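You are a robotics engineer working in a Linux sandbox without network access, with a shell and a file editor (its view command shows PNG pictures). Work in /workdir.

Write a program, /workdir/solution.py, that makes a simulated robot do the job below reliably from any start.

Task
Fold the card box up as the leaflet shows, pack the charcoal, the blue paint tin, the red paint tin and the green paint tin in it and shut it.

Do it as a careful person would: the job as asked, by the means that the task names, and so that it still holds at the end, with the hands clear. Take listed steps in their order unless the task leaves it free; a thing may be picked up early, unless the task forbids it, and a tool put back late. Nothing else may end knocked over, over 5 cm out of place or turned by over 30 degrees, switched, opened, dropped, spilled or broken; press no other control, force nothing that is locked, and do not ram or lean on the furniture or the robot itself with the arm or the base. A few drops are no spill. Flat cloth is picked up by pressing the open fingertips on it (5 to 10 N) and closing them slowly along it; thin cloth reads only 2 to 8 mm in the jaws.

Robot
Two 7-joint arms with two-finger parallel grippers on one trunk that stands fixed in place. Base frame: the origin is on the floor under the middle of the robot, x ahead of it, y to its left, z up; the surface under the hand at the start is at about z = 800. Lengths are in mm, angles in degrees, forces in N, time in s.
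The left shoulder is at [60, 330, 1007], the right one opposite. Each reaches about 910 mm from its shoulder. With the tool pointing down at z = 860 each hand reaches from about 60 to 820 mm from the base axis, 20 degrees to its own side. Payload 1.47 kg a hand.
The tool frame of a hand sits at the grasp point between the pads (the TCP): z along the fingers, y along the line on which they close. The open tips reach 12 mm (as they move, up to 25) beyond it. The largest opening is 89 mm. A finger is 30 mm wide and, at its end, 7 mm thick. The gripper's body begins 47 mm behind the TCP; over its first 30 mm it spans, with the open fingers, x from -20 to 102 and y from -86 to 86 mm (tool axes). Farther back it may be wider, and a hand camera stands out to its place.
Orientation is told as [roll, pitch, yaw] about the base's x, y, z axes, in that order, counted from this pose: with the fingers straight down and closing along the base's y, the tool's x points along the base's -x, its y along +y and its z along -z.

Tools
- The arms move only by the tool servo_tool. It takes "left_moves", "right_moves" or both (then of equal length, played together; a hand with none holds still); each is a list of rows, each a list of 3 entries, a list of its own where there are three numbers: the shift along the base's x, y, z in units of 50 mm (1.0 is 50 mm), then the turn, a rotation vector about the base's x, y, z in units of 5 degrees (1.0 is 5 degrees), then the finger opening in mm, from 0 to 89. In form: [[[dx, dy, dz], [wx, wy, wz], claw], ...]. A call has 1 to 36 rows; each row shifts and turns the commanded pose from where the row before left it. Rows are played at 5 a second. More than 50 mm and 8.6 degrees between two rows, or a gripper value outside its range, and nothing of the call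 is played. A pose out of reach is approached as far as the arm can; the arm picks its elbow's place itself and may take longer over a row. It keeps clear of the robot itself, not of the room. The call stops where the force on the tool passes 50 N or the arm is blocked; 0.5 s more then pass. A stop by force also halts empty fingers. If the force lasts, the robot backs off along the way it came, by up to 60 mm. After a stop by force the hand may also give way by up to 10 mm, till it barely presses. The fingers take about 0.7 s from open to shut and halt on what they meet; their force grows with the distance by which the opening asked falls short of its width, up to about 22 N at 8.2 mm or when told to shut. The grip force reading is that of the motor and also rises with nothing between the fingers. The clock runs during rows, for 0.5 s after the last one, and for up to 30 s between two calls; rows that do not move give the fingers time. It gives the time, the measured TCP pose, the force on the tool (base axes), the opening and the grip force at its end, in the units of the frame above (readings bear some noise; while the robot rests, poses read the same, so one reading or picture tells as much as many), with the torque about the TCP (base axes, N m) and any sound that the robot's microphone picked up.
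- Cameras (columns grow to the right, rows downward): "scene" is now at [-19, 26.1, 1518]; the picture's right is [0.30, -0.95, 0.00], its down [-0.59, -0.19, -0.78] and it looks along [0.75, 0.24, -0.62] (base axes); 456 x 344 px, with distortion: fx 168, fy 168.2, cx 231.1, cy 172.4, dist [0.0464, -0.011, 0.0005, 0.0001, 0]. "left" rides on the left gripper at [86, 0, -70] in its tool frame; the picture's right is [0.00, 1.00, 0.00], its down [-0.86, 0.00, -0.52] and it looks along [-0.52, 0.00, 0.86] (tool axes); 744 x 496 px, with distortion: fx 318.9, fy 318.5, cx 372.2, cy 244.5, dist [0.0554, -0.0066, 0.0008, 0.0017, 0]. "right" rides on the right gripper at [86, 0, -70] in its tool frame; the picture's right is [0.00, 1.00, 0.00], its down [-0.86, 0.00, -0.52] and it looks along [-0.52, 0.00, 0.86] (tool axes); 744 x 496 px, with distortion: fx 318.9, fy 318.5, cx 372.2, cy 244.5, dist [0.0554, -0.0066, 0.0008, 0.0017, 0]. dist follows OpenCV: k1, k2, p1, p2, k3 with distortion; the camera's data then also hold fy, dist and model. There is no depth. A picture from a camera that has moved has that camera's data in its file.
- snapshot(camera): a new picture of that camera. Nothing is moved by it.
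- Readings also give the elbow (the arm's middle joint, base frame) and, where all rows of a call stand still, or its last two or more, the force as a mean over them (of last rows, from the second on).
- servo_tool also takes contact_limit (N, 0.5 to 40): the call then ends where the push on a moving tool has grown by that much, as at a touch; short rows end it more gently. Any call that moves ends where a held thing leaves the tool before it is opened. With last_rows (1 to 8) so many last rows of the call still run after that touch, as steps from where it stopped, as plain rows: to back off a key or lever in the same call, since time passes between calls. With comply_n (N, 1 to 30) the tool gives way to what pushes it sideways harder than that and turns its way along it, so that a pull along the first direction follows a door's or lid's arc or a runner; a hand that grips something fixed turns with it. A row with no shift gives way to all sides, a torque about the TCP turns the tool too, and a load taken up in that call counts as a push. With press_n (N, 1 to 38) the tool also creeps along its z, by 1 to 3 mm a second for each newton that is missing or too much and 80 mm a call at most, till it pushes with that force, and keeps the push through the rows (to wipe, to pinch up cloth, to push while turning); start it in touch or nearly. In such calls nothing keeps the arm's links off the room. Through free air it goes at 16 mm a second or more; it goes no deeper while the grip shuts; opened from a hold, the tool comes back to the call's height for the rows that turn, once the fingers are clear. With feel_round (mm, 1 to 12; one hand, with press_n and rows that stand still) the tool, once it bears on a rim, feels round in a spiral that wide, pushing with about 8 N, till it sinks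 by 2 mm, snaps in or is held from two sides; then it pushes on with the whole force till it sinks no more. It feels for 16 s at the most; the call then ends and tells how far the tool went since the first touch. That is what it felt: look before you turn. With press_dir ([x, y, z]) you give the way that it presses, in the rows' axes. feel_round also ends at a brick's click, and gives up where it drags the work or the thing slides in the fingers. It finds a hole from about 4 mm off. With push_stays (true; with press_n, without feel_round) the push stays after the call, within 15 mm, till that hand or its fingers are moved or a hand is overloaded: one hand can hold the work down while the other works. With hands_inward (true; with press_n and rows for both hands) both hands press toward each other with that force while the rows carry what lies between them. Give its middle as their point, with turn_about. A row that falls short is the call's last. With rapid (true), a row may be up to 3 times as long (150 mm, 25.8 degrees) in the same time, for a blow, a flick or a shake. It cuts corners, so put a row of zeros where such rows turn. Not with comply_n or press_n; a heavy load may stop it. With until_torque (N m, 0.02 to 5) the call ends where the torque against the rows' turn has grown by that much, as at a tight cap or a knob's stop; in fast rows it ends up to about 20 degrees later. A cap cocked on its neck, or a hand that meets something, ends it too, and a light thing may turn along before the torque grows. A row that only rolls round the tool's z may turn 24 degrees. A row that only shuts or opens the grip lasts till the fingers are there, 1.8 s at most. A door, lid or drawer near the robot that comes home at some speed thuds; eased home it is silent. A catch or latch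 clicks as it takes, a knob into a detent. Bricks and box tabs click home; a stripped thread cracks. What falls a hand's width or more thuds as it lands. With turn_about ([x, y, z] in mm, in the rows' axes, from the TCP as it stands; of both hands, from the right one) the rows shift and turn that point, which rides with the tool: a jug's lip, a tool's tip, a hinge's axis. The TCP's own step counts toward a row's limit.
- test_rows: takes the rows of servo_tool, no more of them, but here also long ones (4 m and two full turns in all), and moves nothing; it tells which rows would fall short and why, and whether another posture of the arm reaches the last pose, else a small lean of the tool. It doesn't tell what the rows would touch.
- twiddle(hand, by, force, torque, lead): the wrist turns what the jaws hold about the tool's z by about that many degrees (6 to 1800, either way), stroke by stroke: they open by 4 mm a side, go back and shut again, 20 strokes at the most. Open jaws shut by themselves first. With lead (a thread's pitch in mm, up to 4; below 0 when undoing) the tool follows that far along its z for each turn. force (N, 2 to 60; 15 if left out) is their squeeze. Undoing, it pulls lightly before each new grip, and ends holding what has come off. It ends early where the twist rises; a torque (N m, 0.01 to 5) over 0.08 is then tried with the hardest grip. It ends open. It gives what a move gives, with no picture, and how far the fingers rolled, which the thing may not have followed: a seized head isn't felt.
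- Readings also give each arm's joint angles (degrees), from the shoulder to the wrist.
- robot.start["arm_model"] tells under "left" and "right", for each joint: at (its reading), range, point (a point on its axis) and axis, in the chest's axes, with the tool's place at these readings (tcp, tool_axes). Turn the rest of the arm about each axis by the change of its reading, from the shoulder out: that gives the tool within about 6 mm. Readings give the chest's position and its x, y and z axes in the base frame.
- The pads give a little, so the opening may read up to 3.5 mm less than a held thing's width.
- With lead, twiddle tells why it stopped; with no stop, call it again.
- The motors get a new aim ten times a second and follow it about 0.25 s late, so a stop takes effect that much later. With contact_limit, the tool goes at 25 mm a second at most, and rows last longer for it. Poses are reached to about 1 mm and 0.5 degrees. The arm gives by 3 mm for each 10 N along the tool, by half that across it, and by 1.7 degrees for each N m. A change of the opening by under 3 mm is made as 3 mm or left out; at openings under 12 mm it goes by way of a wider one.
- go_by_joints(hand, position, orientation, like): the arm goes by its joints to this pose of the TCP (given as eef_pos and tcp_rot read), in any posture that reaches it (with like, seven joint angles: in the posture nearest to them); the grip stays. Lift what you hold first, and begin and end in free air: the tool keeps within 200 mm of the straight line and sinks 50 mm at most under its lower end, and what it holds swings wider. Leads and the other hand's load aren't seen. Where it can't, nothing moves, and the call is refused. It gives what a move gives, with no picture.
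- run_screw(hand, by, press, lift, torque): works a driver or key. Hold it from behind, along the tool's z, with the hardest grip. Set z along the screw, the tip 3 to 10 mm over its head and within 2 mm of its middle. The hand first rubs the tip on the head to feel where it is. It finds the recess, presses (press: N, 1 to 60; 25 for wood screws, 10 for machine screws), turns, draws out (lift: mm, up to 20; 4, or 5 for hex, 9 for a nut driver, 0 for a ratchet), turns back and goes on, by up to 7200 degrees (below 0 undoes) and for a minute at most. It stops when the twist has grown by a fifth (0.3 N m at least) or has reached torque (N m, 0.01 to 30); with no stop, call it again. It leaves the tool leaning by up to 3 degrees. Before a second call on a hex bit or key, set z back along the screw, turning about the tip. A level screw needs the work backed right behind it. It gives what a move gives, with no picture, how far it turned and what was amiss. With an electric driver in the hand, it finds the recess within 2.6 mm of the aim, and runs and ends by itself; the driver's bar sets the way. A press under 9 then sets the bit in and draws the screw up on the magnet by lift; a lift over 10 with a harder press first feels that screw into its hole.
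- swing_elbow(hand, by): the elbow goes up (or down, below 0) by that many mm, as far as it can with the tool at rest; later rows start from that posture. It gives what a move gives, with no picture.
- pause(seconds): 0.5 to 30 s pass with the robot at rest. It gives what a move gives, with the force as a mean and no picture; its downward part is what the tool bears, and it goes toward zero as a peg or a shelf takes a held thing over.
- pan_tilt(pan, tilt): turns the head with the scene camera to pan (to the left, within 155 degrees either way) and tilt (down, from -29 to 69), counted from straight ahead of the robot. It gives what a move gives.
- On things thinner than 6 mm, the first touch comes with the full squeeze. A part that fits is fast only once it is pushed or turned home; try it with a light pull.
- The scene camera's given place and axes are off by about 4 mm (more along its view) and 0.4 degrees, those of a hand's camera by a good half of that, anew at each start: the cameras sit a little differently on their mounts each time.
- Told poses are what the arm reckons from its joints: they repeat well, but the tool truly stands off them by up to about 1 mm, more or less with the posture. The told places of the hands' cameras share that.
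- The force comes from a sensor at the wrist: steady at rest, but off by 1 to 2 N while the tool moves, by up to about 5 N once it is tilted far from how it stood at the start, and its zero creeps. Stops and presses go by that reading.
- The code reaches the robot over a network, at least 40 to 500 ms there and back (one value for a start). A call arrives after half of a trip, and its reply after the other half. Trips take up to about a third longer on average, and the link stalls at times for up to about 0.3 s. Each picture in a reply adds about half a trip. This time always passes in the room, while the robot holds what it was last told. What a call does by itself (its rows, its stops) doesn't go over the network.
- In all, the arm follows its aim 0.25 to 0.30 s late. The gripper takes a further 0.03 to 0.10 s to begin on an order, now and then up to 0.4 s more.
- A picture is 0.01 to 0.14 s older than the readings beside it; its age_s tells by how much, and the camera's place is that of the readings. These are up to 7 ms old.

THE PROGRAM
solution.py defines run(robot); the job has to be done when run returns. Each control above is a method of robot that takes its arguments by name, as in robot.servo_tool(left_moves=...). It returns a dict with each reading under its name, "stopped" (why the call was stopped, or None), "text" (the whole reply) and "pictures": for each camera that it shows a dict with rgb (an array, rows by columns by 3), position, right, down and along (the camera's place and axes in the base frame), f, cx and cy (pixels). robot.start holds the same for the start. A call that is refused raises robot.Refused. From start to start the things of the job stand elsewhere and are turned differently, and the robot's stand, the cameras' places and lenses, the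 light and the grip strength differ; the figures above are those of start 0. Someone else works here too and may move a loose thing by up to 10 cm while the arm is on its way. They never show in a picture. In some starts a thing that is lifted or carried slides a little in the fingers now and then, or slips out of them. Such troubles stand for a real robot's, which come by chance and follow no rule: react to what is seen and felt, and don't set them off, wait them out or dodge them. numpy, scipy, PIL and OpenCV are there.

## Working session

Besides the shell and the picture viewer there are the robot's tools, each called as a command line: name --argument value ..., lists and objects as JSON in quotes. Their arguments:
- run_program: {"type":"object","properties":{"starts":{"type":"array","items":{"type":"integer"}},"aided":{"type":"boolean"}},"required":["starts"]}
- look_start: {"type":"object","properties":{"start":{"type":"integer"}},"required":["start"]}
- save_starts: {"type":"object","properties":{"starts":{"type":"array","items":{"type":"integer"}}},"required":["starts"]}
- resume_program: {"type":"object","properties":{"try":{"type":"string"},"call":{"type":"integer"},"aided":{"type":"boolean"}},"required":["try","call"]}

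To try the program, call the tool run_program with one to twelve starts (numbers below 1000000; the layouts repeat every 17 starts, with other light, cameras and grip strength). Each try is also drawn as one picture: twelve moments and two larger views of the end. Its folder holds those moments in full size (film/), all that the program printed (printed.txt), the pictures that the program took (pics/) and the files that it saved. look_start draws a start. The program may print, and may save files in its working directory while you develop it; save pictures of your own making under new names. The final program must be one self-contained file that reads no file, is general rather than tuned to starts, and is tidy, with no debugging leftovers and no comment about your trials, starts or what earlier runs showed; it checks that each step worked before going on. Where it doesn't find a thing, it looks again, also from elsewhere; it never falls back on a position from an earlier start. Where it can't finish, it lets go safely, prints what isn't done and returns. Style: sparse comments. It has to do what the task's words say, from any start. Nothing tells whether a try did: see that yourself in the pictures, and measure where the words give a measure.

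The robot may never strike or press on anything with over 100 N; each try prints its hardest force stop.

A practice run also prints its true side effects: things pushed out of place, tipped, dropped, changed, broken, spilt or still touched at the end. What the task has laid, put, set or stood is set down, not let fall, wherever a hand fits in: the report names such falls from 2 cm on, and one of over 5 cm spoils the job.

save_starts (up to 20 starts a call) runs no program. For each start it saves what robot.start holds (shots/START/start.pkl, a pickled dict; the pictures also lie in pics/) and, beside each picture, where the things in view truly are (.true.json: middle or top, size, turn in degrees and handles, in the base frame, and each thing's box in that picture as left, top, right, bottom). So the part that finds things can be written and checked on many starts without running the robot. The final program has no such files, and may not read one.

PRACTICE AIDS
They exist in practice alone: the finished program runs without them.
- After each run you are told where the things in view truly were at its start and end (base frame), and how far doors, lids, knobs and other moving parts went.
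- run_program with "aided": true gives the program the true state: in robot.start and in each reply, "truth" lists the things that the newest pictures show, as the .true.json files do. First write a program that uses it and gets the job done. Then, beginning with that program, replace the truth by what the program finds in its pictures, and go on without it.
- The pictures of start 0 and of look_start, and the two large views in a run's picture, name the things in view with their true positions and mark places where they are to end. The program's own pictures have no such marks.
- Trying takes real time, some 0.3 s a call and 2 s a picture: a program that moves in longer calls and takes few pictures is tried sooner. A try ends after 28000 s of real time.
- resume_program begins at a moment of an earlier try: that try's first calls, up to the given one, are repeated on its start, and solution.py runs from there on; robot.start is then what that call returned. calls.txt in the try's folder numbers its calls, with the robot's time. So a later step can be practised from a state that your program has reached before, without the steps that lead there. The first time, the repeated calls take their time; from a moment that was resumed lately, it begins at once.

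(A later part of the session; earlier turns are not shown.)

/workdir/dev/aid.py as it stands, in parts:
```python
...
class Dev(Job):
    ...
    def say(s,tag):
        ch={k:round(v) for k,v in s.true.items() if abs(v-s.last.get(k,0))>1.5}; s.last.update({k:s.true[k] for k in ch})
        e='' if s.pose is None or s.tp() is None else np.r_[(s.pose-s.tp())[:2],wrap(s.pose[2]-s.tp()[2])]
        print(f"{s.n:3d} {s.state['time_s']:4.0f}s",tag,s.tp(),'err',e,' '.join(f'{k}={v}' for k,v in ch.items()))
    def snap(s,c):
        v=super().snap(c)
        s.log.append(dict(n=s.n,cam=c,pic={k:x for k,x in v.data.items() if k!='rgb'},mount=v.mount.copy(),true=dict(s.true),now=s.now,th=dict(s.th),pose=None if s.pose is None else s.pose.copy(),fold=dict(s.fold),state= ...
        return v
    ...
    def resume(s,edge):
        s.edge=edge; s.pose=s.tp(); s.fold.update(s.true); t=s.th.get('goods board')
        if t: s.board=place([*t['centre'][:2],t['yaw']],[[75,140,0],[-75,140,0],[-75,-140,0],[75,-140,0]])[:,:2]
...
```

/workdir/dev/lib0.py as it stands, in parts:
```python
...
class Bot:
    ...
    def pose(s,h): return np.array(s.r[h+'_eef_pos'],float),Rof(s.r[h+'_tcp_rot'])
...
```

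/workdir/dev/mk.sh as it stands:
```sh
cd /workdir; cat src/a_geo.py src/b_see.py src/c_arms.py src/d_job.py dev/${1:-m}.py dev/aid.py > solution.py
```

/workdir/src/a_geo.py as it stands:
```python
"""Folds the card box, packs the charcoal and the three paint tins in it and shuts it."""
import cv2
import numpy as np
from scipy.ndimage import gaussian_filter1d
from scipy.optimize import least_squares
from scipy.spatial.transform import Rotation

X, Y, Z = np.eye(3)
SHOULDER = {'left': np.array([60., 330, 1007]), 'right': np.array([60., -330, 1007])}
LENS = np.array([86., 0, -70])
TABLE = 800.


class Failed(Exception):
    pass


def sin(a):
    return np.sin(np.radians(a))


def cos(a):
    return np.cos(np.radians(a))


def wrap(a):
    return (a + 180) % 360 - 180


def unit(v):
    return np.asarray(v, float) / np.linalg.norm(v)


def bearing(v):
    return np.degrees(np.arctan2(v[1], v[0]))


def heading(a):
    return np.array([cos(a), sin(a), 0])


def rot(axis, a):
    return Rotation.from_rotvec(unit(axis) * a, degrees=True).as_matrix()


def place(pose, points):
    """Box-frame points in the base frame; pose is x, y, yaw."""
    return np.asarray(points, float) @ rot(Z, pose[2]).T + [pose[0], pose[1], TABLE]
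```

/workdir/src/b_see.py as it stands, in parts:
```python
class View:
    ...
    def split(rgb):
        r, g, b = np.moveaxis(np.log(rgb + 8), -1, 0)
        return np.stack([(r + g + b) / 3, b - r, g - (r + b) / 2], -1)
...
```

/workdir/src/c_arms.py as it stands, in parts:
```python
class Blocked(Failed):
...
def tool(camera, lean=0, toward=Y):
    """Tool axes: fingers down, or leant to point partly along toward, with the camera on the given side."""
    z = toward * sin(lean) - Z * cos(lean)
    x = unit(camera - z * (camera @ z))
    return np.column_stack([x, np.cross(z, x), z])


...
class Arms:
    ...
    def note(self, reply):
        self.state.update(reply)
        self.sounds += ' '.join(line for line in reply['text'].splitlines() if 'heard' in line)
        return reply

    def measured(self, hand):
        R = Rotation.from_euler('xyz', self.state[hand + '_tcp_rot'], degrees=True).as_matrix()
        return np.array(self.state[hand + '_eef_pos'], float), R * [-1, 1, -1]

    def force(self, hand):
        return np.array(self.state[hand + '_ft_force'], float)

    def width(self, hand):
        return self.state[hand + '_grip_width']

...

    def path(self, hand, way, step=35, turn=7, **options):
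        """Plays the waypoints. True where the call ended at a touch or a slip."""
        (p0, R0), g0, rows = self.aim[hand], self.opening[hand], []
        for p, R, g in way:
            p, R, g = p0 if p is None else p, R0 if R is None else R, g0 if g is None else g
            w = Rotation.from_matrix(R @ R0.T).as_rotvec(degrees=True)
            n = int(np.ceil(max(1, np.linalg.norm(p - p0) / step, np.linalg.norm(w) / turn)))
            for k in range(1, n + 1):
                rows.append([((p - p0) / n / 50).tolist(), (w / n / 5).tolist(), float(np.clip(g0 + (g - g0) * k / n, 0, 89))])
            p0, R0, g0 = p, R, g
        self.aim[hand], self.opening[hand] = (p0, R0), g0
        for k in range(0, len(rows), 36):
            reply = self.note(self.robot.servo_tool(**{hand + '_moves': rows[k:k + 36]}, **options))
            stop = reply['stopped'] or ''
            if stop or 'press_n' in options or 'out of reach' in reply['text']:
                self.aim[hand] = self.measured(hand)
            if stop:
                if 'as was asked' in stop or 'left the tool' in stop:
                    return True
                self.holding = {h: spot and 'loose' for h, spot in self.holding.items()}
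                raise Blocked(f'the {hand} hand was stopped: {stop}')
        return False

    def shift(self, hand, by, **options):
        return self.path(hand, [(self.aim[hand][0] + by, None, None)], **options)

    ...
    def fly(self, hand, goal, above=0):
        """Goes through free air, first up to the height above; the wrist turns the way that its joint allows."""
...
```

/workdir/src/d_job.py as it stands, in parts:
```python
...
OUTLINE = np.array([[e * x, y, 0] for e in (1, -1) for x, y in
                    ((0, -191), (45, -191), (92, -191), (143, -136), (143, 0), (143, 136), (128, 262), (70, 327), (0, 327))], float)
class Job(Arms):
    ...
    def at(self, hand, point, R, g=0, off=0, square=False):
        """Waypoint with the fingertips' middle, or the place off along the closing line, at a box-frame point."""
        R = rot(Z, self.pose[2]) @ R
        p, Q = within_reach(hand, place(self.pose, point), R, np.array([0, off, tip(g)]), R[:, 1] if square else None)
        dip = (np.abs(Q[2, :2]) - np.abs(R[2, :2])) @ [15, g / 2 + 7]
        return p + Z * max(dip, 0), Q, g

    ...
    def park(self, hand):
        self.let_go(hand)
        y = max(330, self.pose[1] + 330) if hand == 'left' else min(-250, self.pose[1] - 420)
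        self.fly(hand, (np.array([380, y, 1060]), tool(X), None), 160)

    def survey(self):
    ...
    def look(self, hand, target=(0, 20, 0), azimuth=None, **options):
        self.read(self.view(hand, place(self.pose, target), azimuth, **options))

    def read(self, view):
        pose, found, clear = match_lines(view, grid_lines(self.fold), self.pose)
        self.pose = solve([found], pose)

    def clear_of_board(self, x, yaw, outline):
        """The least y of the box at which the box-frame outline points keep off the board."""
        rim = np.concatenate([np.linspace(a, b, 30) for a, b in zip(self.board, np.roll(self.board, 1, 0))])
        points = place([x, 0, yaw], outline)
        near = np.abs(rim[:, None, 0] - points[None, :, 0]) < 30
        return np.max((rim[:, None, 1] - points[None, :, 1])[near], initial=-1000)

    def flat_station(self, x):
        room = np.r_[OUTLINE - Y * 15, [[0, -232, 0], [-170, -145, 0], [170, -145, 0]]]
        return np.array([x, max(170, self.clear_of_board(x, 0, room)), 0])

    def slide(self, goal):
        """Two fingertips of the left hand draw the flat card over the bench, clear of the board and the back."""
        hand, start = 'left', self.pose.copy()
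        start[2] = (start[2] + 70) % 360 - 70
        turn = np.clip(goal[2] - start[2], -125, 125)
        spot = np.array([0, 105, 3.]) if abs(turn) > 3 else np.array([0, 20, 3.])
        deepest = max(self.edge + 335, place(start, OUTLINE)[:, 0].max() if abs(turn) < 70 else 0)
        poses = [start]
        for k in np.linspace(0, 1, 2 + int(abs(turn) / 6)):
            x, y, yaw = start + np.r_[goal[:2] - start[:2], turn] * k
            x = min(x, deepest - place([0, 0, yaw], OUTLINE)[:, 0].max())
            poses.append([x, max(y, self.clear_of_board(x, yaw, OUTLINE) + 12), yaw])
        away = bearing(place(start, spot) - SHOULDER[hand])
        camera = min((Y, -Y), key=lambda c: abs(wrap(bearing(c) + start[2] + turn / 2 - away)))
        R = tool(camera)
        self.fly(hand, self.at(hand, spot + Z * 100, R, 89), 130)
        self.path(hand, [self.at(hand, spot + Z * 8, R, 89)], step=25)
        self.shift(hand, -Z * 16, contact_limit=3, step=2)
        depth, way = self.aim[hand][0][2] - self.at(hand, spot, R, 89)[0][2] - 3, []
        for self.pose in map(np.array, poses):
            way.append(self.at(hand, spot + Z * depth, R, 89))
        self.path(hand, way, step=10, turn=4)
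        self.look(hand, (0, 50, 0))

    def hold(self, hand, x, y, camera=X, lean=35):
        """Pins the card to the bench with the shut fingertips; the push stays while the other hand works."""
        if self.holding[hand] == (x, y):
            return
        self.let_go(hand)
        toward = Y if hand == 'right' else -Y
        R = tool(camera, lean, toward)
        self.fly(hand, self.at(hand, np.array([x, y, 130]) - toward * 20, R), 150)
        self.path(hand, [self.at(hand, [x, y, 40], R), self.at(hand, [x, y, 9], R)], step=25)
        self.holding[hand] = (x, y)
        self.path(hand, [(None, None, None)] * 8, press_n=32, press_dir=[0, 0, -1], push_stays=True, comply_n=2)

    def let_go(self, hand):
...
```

View /workdir/start0/pics/000_scene.png

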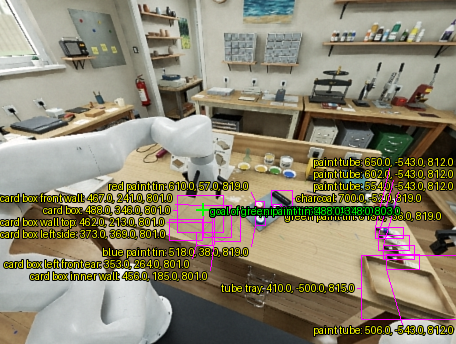

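View /workdir/runs/049_start13/film.png

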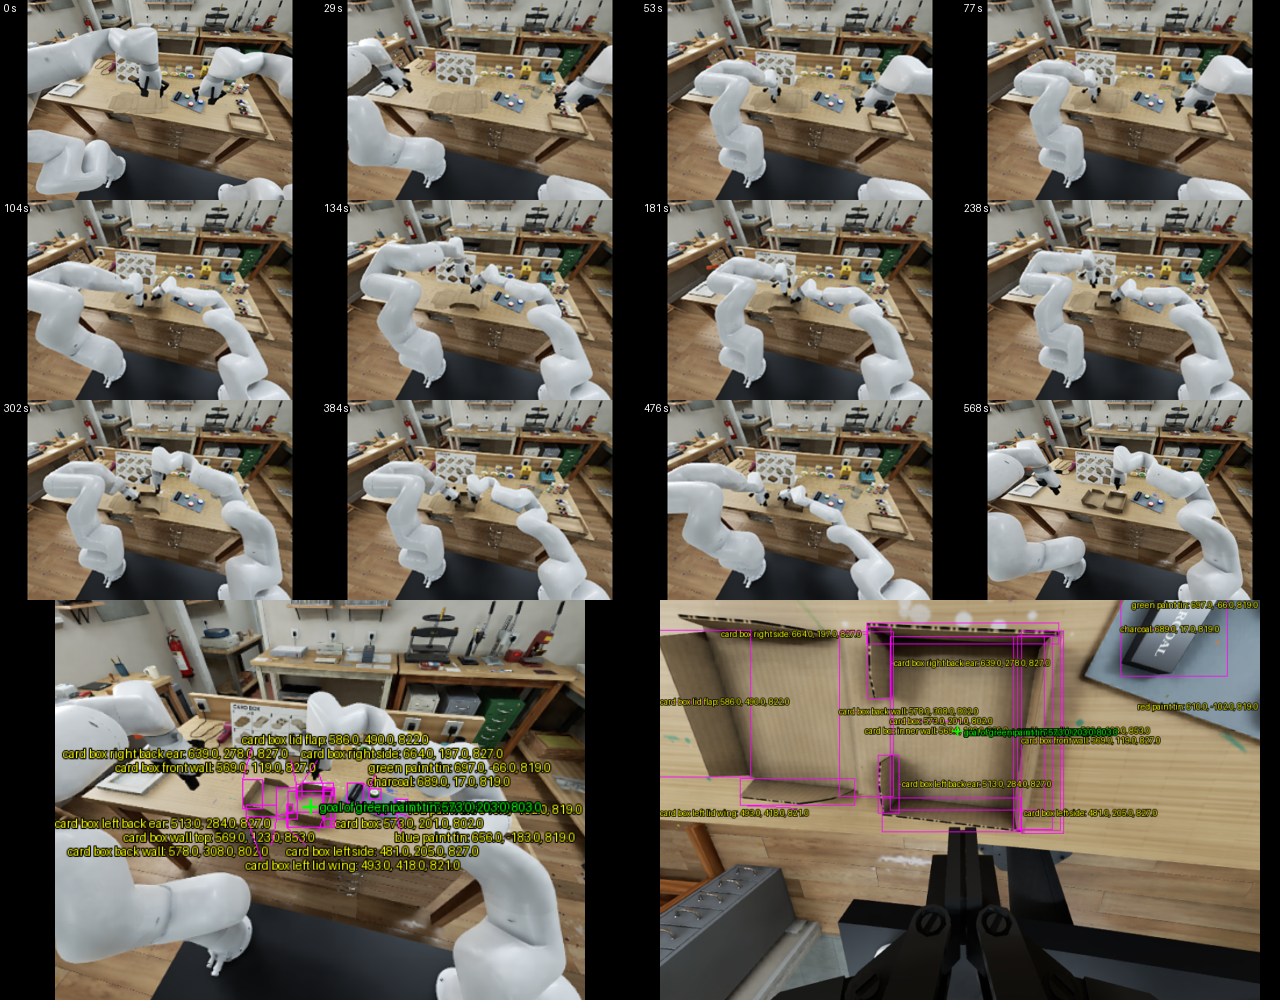

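```bash
cd /workdir && ls /tmp/*.png dev/*.png 2>/dev/null | head -50; for r in 041 042 043 044 045 046 047 048; do echo "== $r"; awk '/^def run\(robot\)/{f=1} f' runs/${r}_start5/solution.py | cut -c1-260; done | head -150
```

```text
dev/a.png
dev/b.png
dev/m_left0.png
dev/m_left1.png
dev/m_scene0.png
dev/m_scene1.png
== 041
def run(robot):
    s=Job(robot); h='right'; s.h=h
    s.by(h,Z*110)
    R=tool([0,sin(35),-cos(35)],[0,1,0])
    s.fly(h,s.W([-91.5,-50,130],R,40),950)
    s.path(h,[s.W([-91.5,-15,30],R,30),s.W([-91.5,-15,30],R,0)],step=20); s.path(h,[(None,None,0)]*3); s.say('pinch',h); s.locate()
    h=s.h='left'
    def P(ph,g,up=0):
        Q=rot(X,ph); return s.W(np.array([0,81.5,1.5])+Q@np.array([87,165+up*sin(30),14+up*cos(30)]),Q@tool([0,-sin(30),-cos(30)],-Y),g)
    s.fly(h,P(0,30,110),950)
    s.path(h,[P(0,30),P(0,0)],step=20); s.path(h,[(None,None,0)]*3); s.say('pinch',h)
    for a in (0,20,40,60):
        s.path(h,[P(t,0) for t in np.arange(a+4,a+21,4)]); s.say(f'up{a+20}',h)
    s.pause(5); s.say('held',h)
    s.path(h,[P(80,30),P(80,30),P(80,30,60)],step=10); s.say('off',h); s.pause(2); s.say('off',h)
    s.by(h,Z*60+s.Rb@X*60);s.snap('scene')
== 042
def run(robot):
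    s=Job(robot); h=s.h='left'; T=55
    R=tool([0,-sin(T),-cos(T)],-Y)
    def P(a,b,r=120,x=0,out=0):
        al=a+b; u=lambda t:np.array([0,cos(t),sin(t)]); n=u(al+90)
        return s.W(np.array([x,81.5,1.5])+51*u(a)+r*u(al)-n*(1.5+out+15*abs(sin(al+T))),R,0)
    s.fly(h,s.W([0,370,200],R,0),950)
    s.path(h,[s.W([0,350,60],R),s.W([0,290,45],R)],step=25); s.say('under',h)
    for a0 in (20,40,60): s.path(h,[P(a,0,np.interp(a,[20,60],[150,120])) for a in np.arange(a0+5,a0+21,5)]); s.say(f'up{a0+20}',h)
    s.path(h,[P(a,0) for a in (85,90)]); s.say('up90',h)
    s.path(h,[P(90,b) for b in np.arange(5,31,5)]); s.say('lid30',h)
    s.pause(3); s.say('lid30',h)
    s.snap('right')
    for b in (40,50,55,60): s.path(h,[P(90,b)],step=10); s.say(f'lid{b}',h)
    s.snap('right');s.snap('left')
== 043
def run(robot):
    s=Job(robot); h=s.h='left'
    s.fly(h,(np.array([400,520,1100.]),tool(-Z,X),0))
    h=s.h='right'
    s.path(h,[(None,None,40)]*2); s.by(h,Z*100+s.Rb@Y*-40)
    s.fly(h,(np.array([450,-150,1000.]),tool(-Z,X),89)); s.snap('scene'); s.locate()
    for name,w,to in (('charcoal',36,(0,45)),('blue paint tin',48,(53,-22)),('red paint tin',48,(0,-22)),('green paint tin',48,(-53,-22))):
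        t=s.th[name]; p=np.array([*t['centre'][:2],809.]); yaw=t['yaw'] if w==36 else 0
        R=tool(-Z,[cos(yaw),sin(yaw),0])
        s.fly(h,(at(p+Z*110,R,w+24),R,w+24))
        s.path(h,[(at(p+Z*5,R,w),R,w+24)],step=25); s.path(h,[(None,None,None)]*3); f0=s.F(h)
        s.path(h,[(None,None,w-5)]*3); s.say('grip',h)
        s.by(h,Z*120); s.pause(1); print(name,'weight',s.F(h)-f0,s.r[h+'_grip_width'])
        R=tool(-Z,X)
        q=s.W([*to,110],R,w); s.fly(h,(q[0],q[1],w-5))
        q=s.W([*to,16],R,w); s.go(h,q[0],q[1],step=25)
        s.by(h,-Z*14,contact_limit=3); s.say('down',h)
        s.path(h,[(None,None,w+6)]*2); s.by(h,Z*110); print(s.Rb.T@(s.now[name]['centre']-s.c),s.now[name]['tilt'])
    s.snap('right')
== 044
def run(robot):
    s=Job(robot); h=s.h='right'
    s.fly(h,(np.array([450,-150,1000.]),tool(-Z,X),89)); s.snap('scene'); s.locate()
    for name,w,to in (('blue paint tin',48,(53,-22)),):
        t=s.th[name]; p=np.array([*t['centre'][:2],809.]); yaw=t['yaw'] if w==36 else 0
        R=tool(-Z,[cos(yaw),sin(yaw),0])
        s.fly(h,(at(p+Z*110,R,w+24),R,w+24))
        s.path(h,[(at(p+Z*5,R,w),R,w+24)],step=25); s.path(h,[(None,None,None)]*3); f0=s.F(h)
        s.path(h,[(None,None,w-5)]*3); s.say('grip',h)
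        s.by(h,Z*120); s.pause(1); print(name,'weight',s.F(h)-f0,s.r[h+'_grip_width'])
        R=tool(-Z,X)
        q=s.W([*to,110],R,w); s.fly(h,(q[0],q[1],w-5))
        q=s.W([*to,16],R,w); s.go(h,q[0],q[1],step=25)
        s.by(h,-Z*14,contact_limit=3); s.say('down',h)
        s.path(h,[(None,None,w+6)]*2); s.by(h,Z*110); print(s.Rb.T@(s.now[name]['centre']-s.c),s.now[name]['tilt'])
    R=tool(-Z,X)
    s.fly(h,s.W([0,-78,110],R,26)); s.path(h,[s.W([0,-78,34],R,26)],step=25); s.path(h,[(None,None,0)]*4); s.say('pinch',h); s.locate()
    h=s.h='left'; T=55
    R=tool([0,-sin(T),-cos(T)],-Y)
    def P(a,b,r=120,x=0,out=0):
        al=a+b; u=lambda t:np.array([0,cos(t),sin(t)]); n=u(al+90)
        return s.W(np.array([x,81.5,1.5])+51*u(a)+r*u(al)-n*(1.5+out+15*abs(sin(al+T))),R,0)
    s.fly(h,s.W([0,370,200],R,0),950)
    s.path(h,[s.W([0,350,60],R),s.W([0,290,45],R)],step=25); s.say('under',h)
    s.path(h,[P(a,0,np.interp(a,[20,60],[150,120])) for a in np.arange(25,91,5)]); s.say('up90',h)
    for b in (10,20,25,30): s.path(h,[P(90,b)],step=10); s.say(f'lid{b}',h)
    s.pause(3); s.say('lid30',h)
    s.snap('right'); s.snap('scene')
== 045
def run(robot):
    s=Job(robot); h=s.h='left'; T=55
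    RL=tool([0,-sin(T),-cos(T)],-Y)
    def P(a,b,r=120,x=0,out=0):
        al=a+b; u=lambda t:np.array([0,cos(t),sin(t)]); n=u(al+90)
        return s.W(np.array([x,81.5,1.5])+51*u(a)+r*u(al)-n*(1.5+out+15*abs(sin(al+T))),RL,0)
    s.path(h,[P(90,12)]); s.say('back',h)
    h=s.h='right'; R=tool(-Z,X)
    s.path(h,[(None,None,26)]*2); s.path(h,[s.W([0,-78,62],R,26),s.W([0,-140,80],R,26)],step=15); s.say('free',h)
    R=tool([0,sin(50),-cos(50)],Y)
    s.fly(h,s.W([0,-130,40],R,60)); s.path(h,[s.W([0,-93,25],R,60)],step=10); s.say('stop',h); s.locate()
    h=s.h='left'
    for b in (20,30,40,50,55,60,65,70,73,76): 
        s.path(h,[P(90,b)],step=10); s.say(f'lid{b}',h)
        if np.linalg.norm(s.F(h))>8: break
    s.snap('right'); s.snap('scene')
== 046
def run(robot):
    s=Job(robot); h=s.h='left'; T=55
    RL=tool([0,-sin(T),-cos(T)],-Y)
    def P(a,b,r=120,x=0,out=0):
        al=a+b; u=lambda t:np.array([0,cos(t),sin(t)]); n=u(al+90)
        return s.W(np.array([x,81.5,1.5])+51*u(a)+r*u(al)-n*(1.5+out+15*abs(sin(al+T))),RL,0)
    s.path(h,[P(90,68)]); s.say('back',h)
    h=s.h='right'; R=tool([0,sin(50),-cos(50)],Y)
    s.path(h,[s.W([0,-120,30],R,60),s.W([0,-120,70],R,0),s.W([0,-100,68],R,0)],step=15); s.say('R',h)
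    for y in (-92,-86,-82,-78): s.path(h,[s.W([0,y,68],R,0)],step=10); s.say('R',h)
    s.snap('right')
    h=s.h='left'
    for b in (72,75,78): 
        s.path(h,[P(90,b)],step=10); s.say(f'lid{b}',h)
    h=s.h='right'; s.path(h,[s.W([0,-120,75],R,0),s.W([0,-120,30],R,60),s.W([0,-93,25],R,60)],step=15); s.say('R',h)
    h=s.h='left'
    for b in (82,86,88,90,92): 
        s.path(h,[P(90,b)],step=10); s.say(f'lid{b}',h)
        if np.linalg.norm(s.F(h))>8: break
    s.snap('left'); s.pause(5); s.say('held',h)
    s.by(h,Z*60); s.say('off',h); s.pause(3); s.say('off',h); s.snap('left'); s.snap('scene')
== 047
def run(robot):
    s=Job(robot); h=s.h='left'; T=55
    s.angles=lambda:' '.join(f"{n[9:]}={t['now']:.1f}" for n,t in s.now.items() if n in('card box lid','card box back wall','card box lid flap','card box left lid wing'))
    RL=tool([0,-sin(T),-cos(T)],-Y)
    def P(a,b,r=120,x=0,out=0):
        al=a+b; u=lambda t:np.array([0,cos(t),sin(t)]); n=u(al+90)
        return s.W(np.array([x,81.5,1.5])+51*u(a)+r*u(al)-n*(1.5+out+15*abs(sin(al+T))),RL,0)
    for b in (85,90,92,94,96,98,100,102): 
        s.path(h,[P(90,b,135)],step=10); s.say(f'lid{b}',h)
        if np.linalg.norm(s.F(h))>12: break
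    s.snap('left'); s.pause(8); s.say('held',h)
    s.by(h,Z*30,step=3); s.say('off',h); s.pause(20); s.say('off',h); s.snap('left'); s.snap('scene')
== 048
def run(robot):
    robot.start['truth'].append(dict(name='card box',centre=[488.3,192,801],yaw=-3,tilt=0)); s=Job(robot); h=s.h='left'; T=55
    s.angles=lambda:' '.join(f"{n[9:]}={t['now']:.1f}" for n,t in s.now.items() if n in('card box lid','card box back wall','card box lid flap','card box left lid wing'))
    RL=tool([0,-sin(T),-cos(T)],-Y)
    def P(a,b,r=120,x=0,out=0):
        al=a+b; u=lambda t:np.array([0,cos(t),sin(t)]); n=u(al+90)
        return s.W(np.array([x,81.5,1.5])+51*u(a)+r*u(al)-n*(1.5+out+15*abs(sin(al+T))),RL,0)
    for b in (85,90,92,94,96,98,100,102): 
        s.path(h,[P(90,b,135)],step=10); s.say(f'lid{b}',h)
        if np.linalg.norm(s.F(h))>12: break
    s.snap('left'); s.pause(8); s.say('held',h)
    s.by(h,Z*30,step=3); s.say('off',h); s.pause(20); s.say('off',h); s.snap('left'); s.snap('scene')
```

View /workdir/dev/a.png

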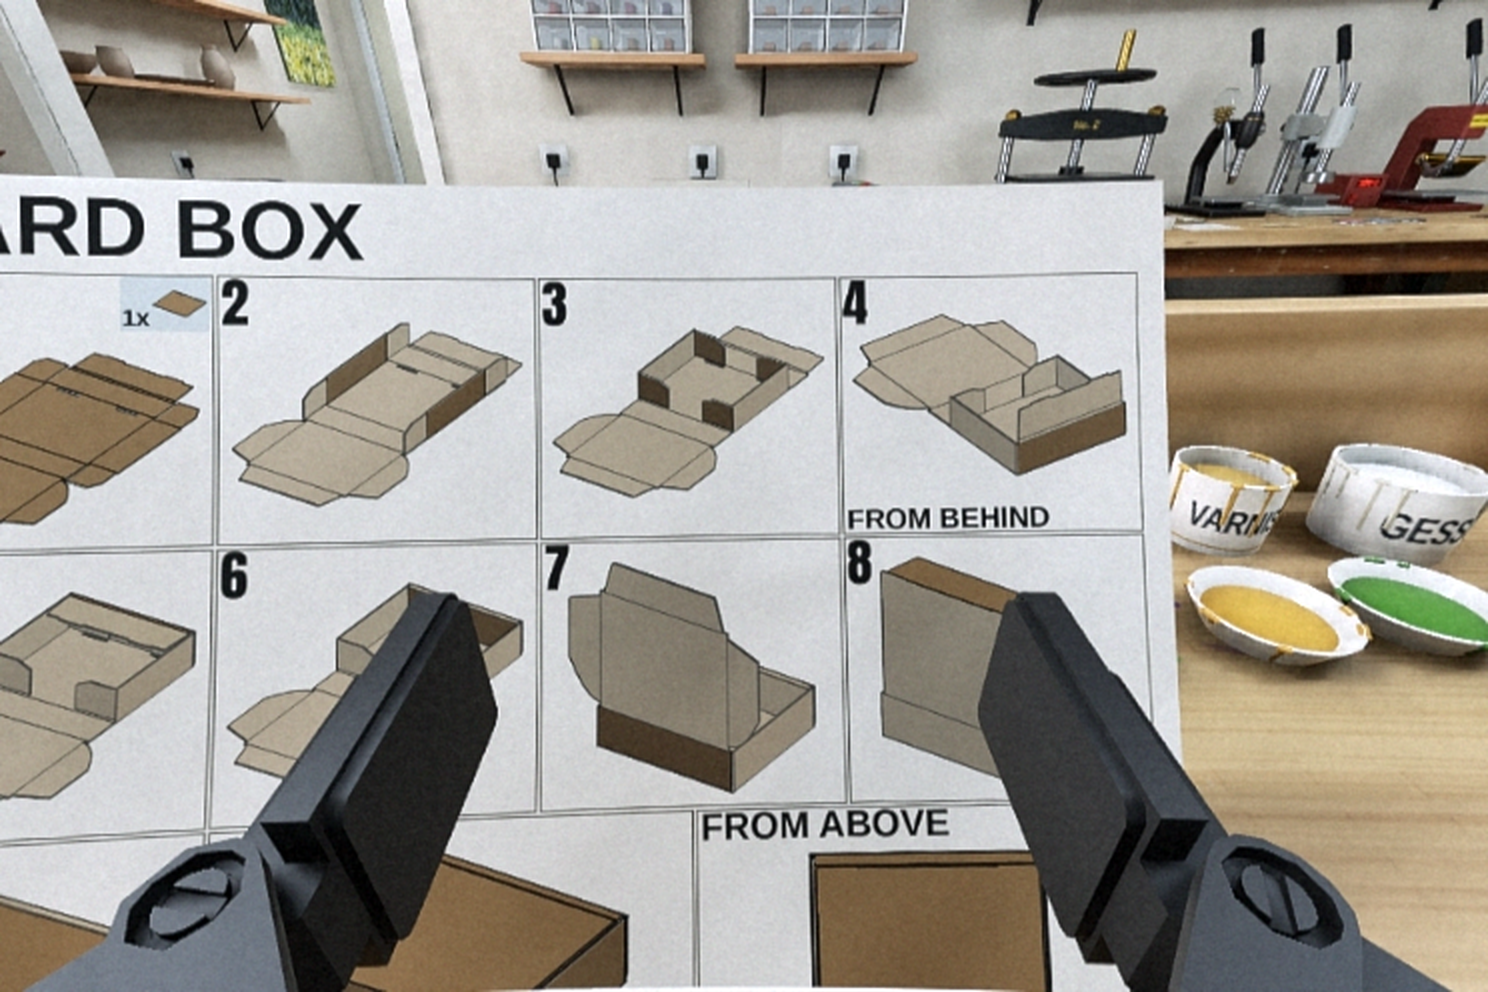

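```bash
cd /workdir && python3 - <<'E'
import cv2,glob
for f in sorted(glob.glob('runs/00[0-6]*/pics/*.png')): print(f,end=' ')
E
nproc; free -g
```

```text
runs/002_start0/pics/000_left.png runs/002_start0/pics/000_right.png runs/002_start0/pics/000_scene.png runs/002_start0/pics/010_scene.png runs/003_start0/pics/000_left.png runs/003_start0/pics/000_right.png runs/003_start0/pics/000_scene.png runs/003_start0/pics/002_left.png runs/003_start0/pics/004_left.png runs/003_start0/pics/007_left.png runs/003_start0/pics/009_left.png runs/003_start0/pics/012_left.png runs/003_start0/pics/014_left.png runs/003_start0/pics/016_left.png runs/003_start0/pics/019_left.png runs/003_start0/pics/021_left.png runs/003_start0/pics/023_left.png runs/003_start0/pics/026_left.png runs/003_start0/pics/028_left.png runs/004_start0/pics/000_left.png runs/004_start0/pics/000_right.png runs/004_start0/pics/000_scene.png runs/004_start0/pics/002_left.png runs/004_start0/pics/004_left.png runs/004_start0/pics/007_left.png runs/004_start0/pics/009_left.png runs/004_start0/pics/011_left.png runs/004_start0/pics/013_left.png runs/004_start0/pics/016_left.png runs/005_start5/pics/000_left.png runs/005_start5/pics/000_right.png runs/005_start5/pics/000_scene.png runs/005_start5/pics/004_left.png runs/006_start5/pics/000_left.png runs/006_start5/pics/000_right.png runs/006_start5/pics/000_scene.png runs/006_start5/pics/006_left.png runs/006_start5/pics/009_left.png runs/006_start5/pics/011_left.png runs/006_start5/pics/013_left.png runs/006_start5/pics/016_left.png runs/006_start5/pics/018_left.png runs/006_start5/pics/020_left.png runs/006_start5/pics/023_left.png 2
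               total        used        free      shared  buff/cache   available
Mem:               3           0           3           0           0           3
Swap:              0           0           0
```

```bash
cd /workdir && sed -n 15,32p runs/049_start13/calls.txt | cut -c1-150; sed -n 215,250p runs/049_start13/calls.txt | cut -c1-120
cat > dev/t1.py <<'E'
TRACE=[]
def main(s):
    h='left'; s.snap('scene'); s.resume(420); s.say('start')
    for spot,cam,N,turn in (((0,105,3),Y,30,-15),((0,0,3),Y,30,15),((0,-163,3),Y,30,-15),((-117,0,3),X,30,15),((0,105,3),Y,12,-15)):
        spot=np.array(spot,float); R=tool(cam)
        s.fly(h,s.at(h,spot+Z*100,R,89),130)
        s.path(h,[s.at(h,spot+Z*8,R,89)],step=25)
        s.shift(h,-Z*16,contact_limit=3,step=2)
        s.path(h,[(None,None,None)]*4,press_n=N,press_dir=[0,0,-1]); print(s.force(h),s.state['left_torque'])
        p,Q=s.aim[h]; p=p-Z*N*0.3
        s.path(h,[(p,None,None),(p,rot(Z,turn)@Q,None)],turn=3); print(s.force(h),np.array(s.state['left_torque'])*10,s.width(h))
        s.look(h,(0,50,0)); s.say(f'{spot} {N} {turn}')
E
sh dev/mk.sh t1
```

```text
15 31.6 s snapshot
16 34.5 s servo_tool
17 38.0 s servo_tool
18 39.6 s servo_tool
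19 41.4 s servo_tool
20 43.7 s servo_tool
21 46.3 s servo_tool
22 46.4 s snapshot
23 47.7 s servo_tool
24 49.2 s servo_tool
25 50.8 s servo_tool
26 52.7 s servo_tool
27 54.5 s servo_tool
28 54.6 s snapshot
29 56.7 s servo_tool
30 58.3 s servo_tool
31 60.2 s servo_tool
32 62.0 s servo_tool
215 464.0 s servo_tool
216 465.3 s servo_tool
217 466.3 s servo_tool
218 467.4 s servo_tool
219 468.2 s servo_tool
220 469.1 s servo_tool
221 472.7 s servo_tool
222 476.3 s pause
223 477.8 s servo_tool
224 480.0 s servo_tool
225 484.5 s servo_tool
226 485.3 s servo_tool
227 486.1 s servo_tool
228 487.0 s servo_tool
229 494.6 s pause
230 497.2 s servo_tool
231 498.9 s servo_tool
232 499.0 s snapshot
233 500.7 s servo_tool
234 502.3 s servo_tool
235 503.8 s servo_tool
236 505.5 s servo_tool
237 506.5 s servo_tool
238 507.4 s servo_tool
239 511.0 s servo_tool
240 514.6 s pause
241 516.0 s servo_tool
242 517.5 s servo_tool
243 521.9 s servo_tool
244 522.8 s servo_tool
245 523.6 s servo_tool
246 524.5 s servo_tool
247 532.1 s pause
248 534.7 s servo_tool
249 537.2 s servo_tool
250 537.3 s snapshot
```

resume_program --try "049_start13" --call 16 --aided true

```text
start 13: the program ran to its end; ended at 81 s after 30 calls; force stops 1, the hardest at 53 N; side effects: paint parcel left side is still touched; picture: runs/050_start13/film.png
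truly, at the start (base frame, mm): card box middle [584.0, 289.0, 801.0], turned 13.0 degrees; charcoal middle [689.0, 17.0, 819.0], turned 164.0 degrees; card box inside top [584.0, 291.0, 803.0], turned 13.0 degrees; blue paint tin middle [656.0, -183.0, 819.0], turned 151.0 degrees; red paint tin middle [610.0, -102.0, 819.0], turned 166.0 degrees; green paint tin middle [697.0, -66.0, 819.0], turned -179.0 degrees; goods board middle [656.0, -77.0, 804.0], turned 161.0 degrees; card box left front ear middle [496.0, 157.0, 801.0], turned to -0.0 degrees (shut 90.0, open 0.0); card box left side middle [470.0, 262.0, 801.0], turned to 0.0 degrees (shut 90.0, open 0.0); card box left back ear middle [446.0, 365.0, 801.0], turned to 0.0 degrees (shut 90.0, open 0.0); card box inner wall middle [623.0, 129.0, 801.0], turned to -0.0 degrees (shut 90.0, open 0.0); card box front wall middle [609.0, 185.0, 801.0], turned to -0.0 degrees (shut 90.0, open 0.0); card box wall top middle [616.0, 156.0, 801.0], turned to -0.0 degrees (shut 90.0, open 0.0); rinsing jar middle [770.0, -320.0, 850.0], turned 90.0 degrees; tube tray middle [510.0, -500.0, 815.0], turned 90.0 degrees
truly, at the end (base frame, mm): card box middle [588.0, 293.0, 801.0], turned 13.0 degrees; charcoal middle [689.0, 17.0, 819.0], turned 164.0 degrees; card box inside top [588.0, 294.0, 803.0], turned 13.0 degrees; blue paint tin middle [656.0, -183.0, 819.0], turned 151.0 degrees; red paint tin middle [610.0, -102.0, 819.0], turned 166.0 degrees; green paint tin middle [697.0, -66.0, 819.0], turned -179.0 degrees; card box left side middle [474.0, 266.0, 801.0], turned to -0.0 degrees (shut 90.0, open 0.0); card box left front ear middle [498.0, 161.0, 802.0], turned to 0.4 degrees (shut 90.0, open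 0.0); card box left back ear middle [450.0, 370.0, 802.0], turned to 0.8 degrees (shut 90.0, open 0.0); card box front wall middle [612.0, 188.0, 802.0], turned to 0.0 degrees (shut 90.0, open 0.0); card box back wall middle [564.0, 397.0, 801.0], turned to 0.0 degrees (shut 90.0, open 0.0); card box wall top middle [619.0, 160.0, 802.0], turned to -0.1 degrees (shut 90.0, open 0.0); card box inner wall middle [625.0, 132.0, 802.0], turned to 0.1 degrees (shut 90.0, open 0.0); card box left lid wing middle [436.0, 475.0, 802.0], turned to 0.0 degrees (shut 90.0, open 0.0); card box right side middle [702.0, 319.0, 802.0], turned to 0.0 degrees (shut 90.0, open 0.0); card box lid middle [541.0, 496.0, 801.0], turned to -0.0 degrees (shut 90.0, open 0.0)
truly, parts that move: card box left front ear turns from 90 (shut) to 0 (open) degrees: -0 at the start, -0 to 0.4 on the way, 0.4 at the end; card box left side turns from 90 (shut) to 0 (open) degrees: 0 at the start, 0 to 0 on the way, -0 at the end; card box left back ear turns from 90 (shut) to 0 (open) degrees: 0 at the start, 0 to 0.8 on the way, 0.8 at the end; card box inner wall turns from 90 (shut) to 0 (open) degrees: -0 at the start, -0 to 0.3 on the way, 0.1 at the end; card box front wall turns from 90 (shut) to 0 (open) degrees: -0 at the start, -0 to -0 on the way, 0 at the end; card box wall top turns from 90 (shut) to 0 (open) degrees: -0 at the start, -0.2 to -0 on the way, -0.1 at the end; card box left lid wing turns from 90 (shut) to 0 (open) degrees: 0 at the start, 0 to 0 on the way, 0 at the end; card box back wall turns from 90 (shut) to 0 (open) degrees: -0 at the start, -0 to -0 on the way, 0 at the end
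  1   34s start [584. 289.  13.] err [0. 0. 0.] 
[-9.3 -0.6 30.1] [-0.12, 0.64, -0.03]
[-9.  -5.5 38.5] [-0.7  6.3  8.7] 91.5
   STOPPED: stopped in row 3 (left hand): the held thing left the tool; the commanded pose is now the measured o
  9   48s [  0. 105.   3.] 30 -15 [583. 289.  13.] err [0. 0. 0.] 
[-9.6  2.  28.3] [-0.09, 0.71, 0.02]
[-8.9  4.2 37.3] [-1.2  5.7 -8.1] 91.5
   STOPPED: stopped in row 3 (left hand): the held thing left the tool; the commanded pose is now the measured o
 17   59s [0. 0. 3.] 30 15 [583. 289.  14.] err [0. 0. 0.] 
[-9.1  3.9 28.3] [0.07, 0.64, 0.04]
[-7.6 -4.1 34.2] [1.4 7.4 7.9] 91.5
   STOPPED: stopped in row 3 (left hand): the held thing left the tool; the commanded pose is now the measured o
 25   72s [   0. -163.    3.] 30 -15 [586. 292.  13.] err [0. 0. 0.] 
[-12.6   0.8  31.7] [0.15, 0.26, -0.02]
   STOPPED: stopped in row 3 (left hand): the force on the tool passed its limit at 53 N (the readings are from 
Traceback (most recent call last):
  File "solution.py", line 762, in run
    try: main(s)
         ~~~~^^^
  File "solution.py", line 717, in main
    s.path(h,[(p,None,None),(p,rot(Z,turn)@Q,None)],turn=3); print(s.force(h),np.array(s.state['left_torque'])*10,s.width(h))
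    ~~~~~~^^^^^^^^^^^^^^^^^^^^^^^^^^^^^^^^^^^^^^^^^^^^^^^^^
  File "solution.py", line 316, in path
    raise Blocked(f'the {hand} hand was stopped: {stop}')
<run_path>.Blocked: the left hand was stopped: stopped in row 3 (left hand): the force on the tool passed its limit at 53 N (the readings are from after the stop); the commanded pose is now the measured one
 30   81s end [588. 293.  13.] err [-2. -1.  0.]
```

```bash
cd /workdir
python3 - <<'E'
import re
p='src/c_arms.py'; s=open(p).read()
old=s[s.index("    def path(self, hand, way"):s.index("    def shift(")]
new='''    def rows(self, hand, way, step=35, turn=7):
        (p0, R0), g0, rows = self.aim[hand], self.opening[hand], []
        for p, R, g in way:
            p, R, g = p0 if p is None else p, R0 if R is None else R, g0 if g is None else g
            w = Rotation.from_matrix(R @ R0.T).as_rotvec(degrees=True)
            n = int(np.ceil(max(1, np.linalg.norm(p - p0) / step, np.linalg.norm(w) / turn)))
            for k in range(1, n + 1):
                rows.append([((p - p0) / n / 50).tolist(), (w / n / 5).tolist(), float(np.clip(g0 + (g - g0) * k / n, 0, 89))])
            p0, R0, g0 = p, R, g
        self.aim[hand], self.opening[hand] = (p0, R0), g0
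        return rows

    def play(self, rows, **options):
        """Plays each hand's rows together. True where the call ended at a touch or a slip."""
        count = max(map(len, rows.values()))
        rows = {h: r + [[[0, 0, 0], [0, 0, 0], r[-1][2]]] * (count - len(r)) for h, r in rows.items()}
        for k in range(0, count, 36):
            reply = self.note(self.robot.servo_tool(**{h + '_moves': r[k:k + 36] for h, r in rows.items()}, **options))
            stop = reply['stopped'] or ''
            if stop or 'press_n' in options or 'out of reach' in reply['text']:
                self.aim.update({h: self.measured(h) for h in rows})
            if stop:
                if 'as was asked' in stop or 'left the tool' in stop:
                    return True
                self.holding = {h: spot and 'loose' for h, spot in self.holding.items()}
                raise Blocked(stop)
        return False

    def path(self, hand, way, step=35, turn=7, **options):
        return self.play({hand: self.rows(hand, way, step, turn)}, **options)

'''
s=s.replace(old,new); open(p,'w').write(s)
p='src/d_job.py'; s=open(p).read()
old=s[s.index("    def slide(self, goal)"):s.index("    def hold(")]
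new='''    def slide(self, goal):
        """Draws the flat card over the bench, clear of the board and the back; turning it takes both hands."""
        start = self.pose.copy()
        start[2] = (start[2] + 70) % 360 - 70
        whole = goal[2] - start[2]
        turn = whole / np.ceil(abs(whole) / 60 + 0.01)
        deepest = max(self.edge + 335, place(start, OUTLINE)[:, 0].max())
        poses = [start]
        for k in np.linspace(0, 1, 6 + int(abs(turn) / 3))[1:]:
            x, y, yaw = start + np.r_[goal[:2] - start[:2], turn] * k
            x = min(x, deepest - place([0, 0, yaw], OUTLINE)[:, 0].max())
            poses.append(np.array([x, max(y, self.clear_of_board(x, yaw, OUTLINE) + 12), yaw]))
        across, ahead = heading(90 - start[2] - turn / 2), heading(-start[2] - turn / 2)
        grips = {'left': (Z * 3, tool(ahead, 15, -across))}
        if abs(turn) > 2.5:
            grips = {'left': (across * 112 + Z * 3, tool(ahead, 20, -across)), 'right': (Z * 3 - across * 112, tool(ahead, 25, across))}
        for hand, (spot, R) in grips.items():
            self.let_go(hand)
            self.fly(hand, self.at(hand, spot + Z * 110, R), 130)
            self.path(hand, [self.at(hand, spot + Z * 10, R)], step=25)
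            self.holding[hand] = 'loose'
            self.shift(hand, -Z * 18, contact_limit=3, step=2)
            grips[hand] = spot + Z * (self.aim[hand][0][2] - self.at(hand, spot, R)[0][2] - 3.5), R
        rows = {hand: [] for hand in grips}
        for self.pose in poses:
            for hand, (spot, R) in grips.items():
                rows[hand] += self.rows(hand, [self.at(hand, spot, R)], 49, 8.5)
        self.play(rows)
        for hand in grips:
            self.let_go(hand)
        if 'right' in grips:
            self.park('right')
        self.look('left', (0, 50, 0), 0)

'''
s=s.replace(old,new); open(p,'w').write(s)
E
cat > dev/t1.py <<'E'
TRACE='survey slide'.split()
def main(s):
    s.survey(); print(s.edge)
    station = s.flat_station(s.edge + 167); print(station)
    for _ in range(6):
        if np.all(np.abs([*(s.pose - station)[:2], wrap(s.pose[2])]) < [6, 12, 3]): break
        s.slide(station)
E
sh dev/mk.sh t1
```

```text
(no output)
```

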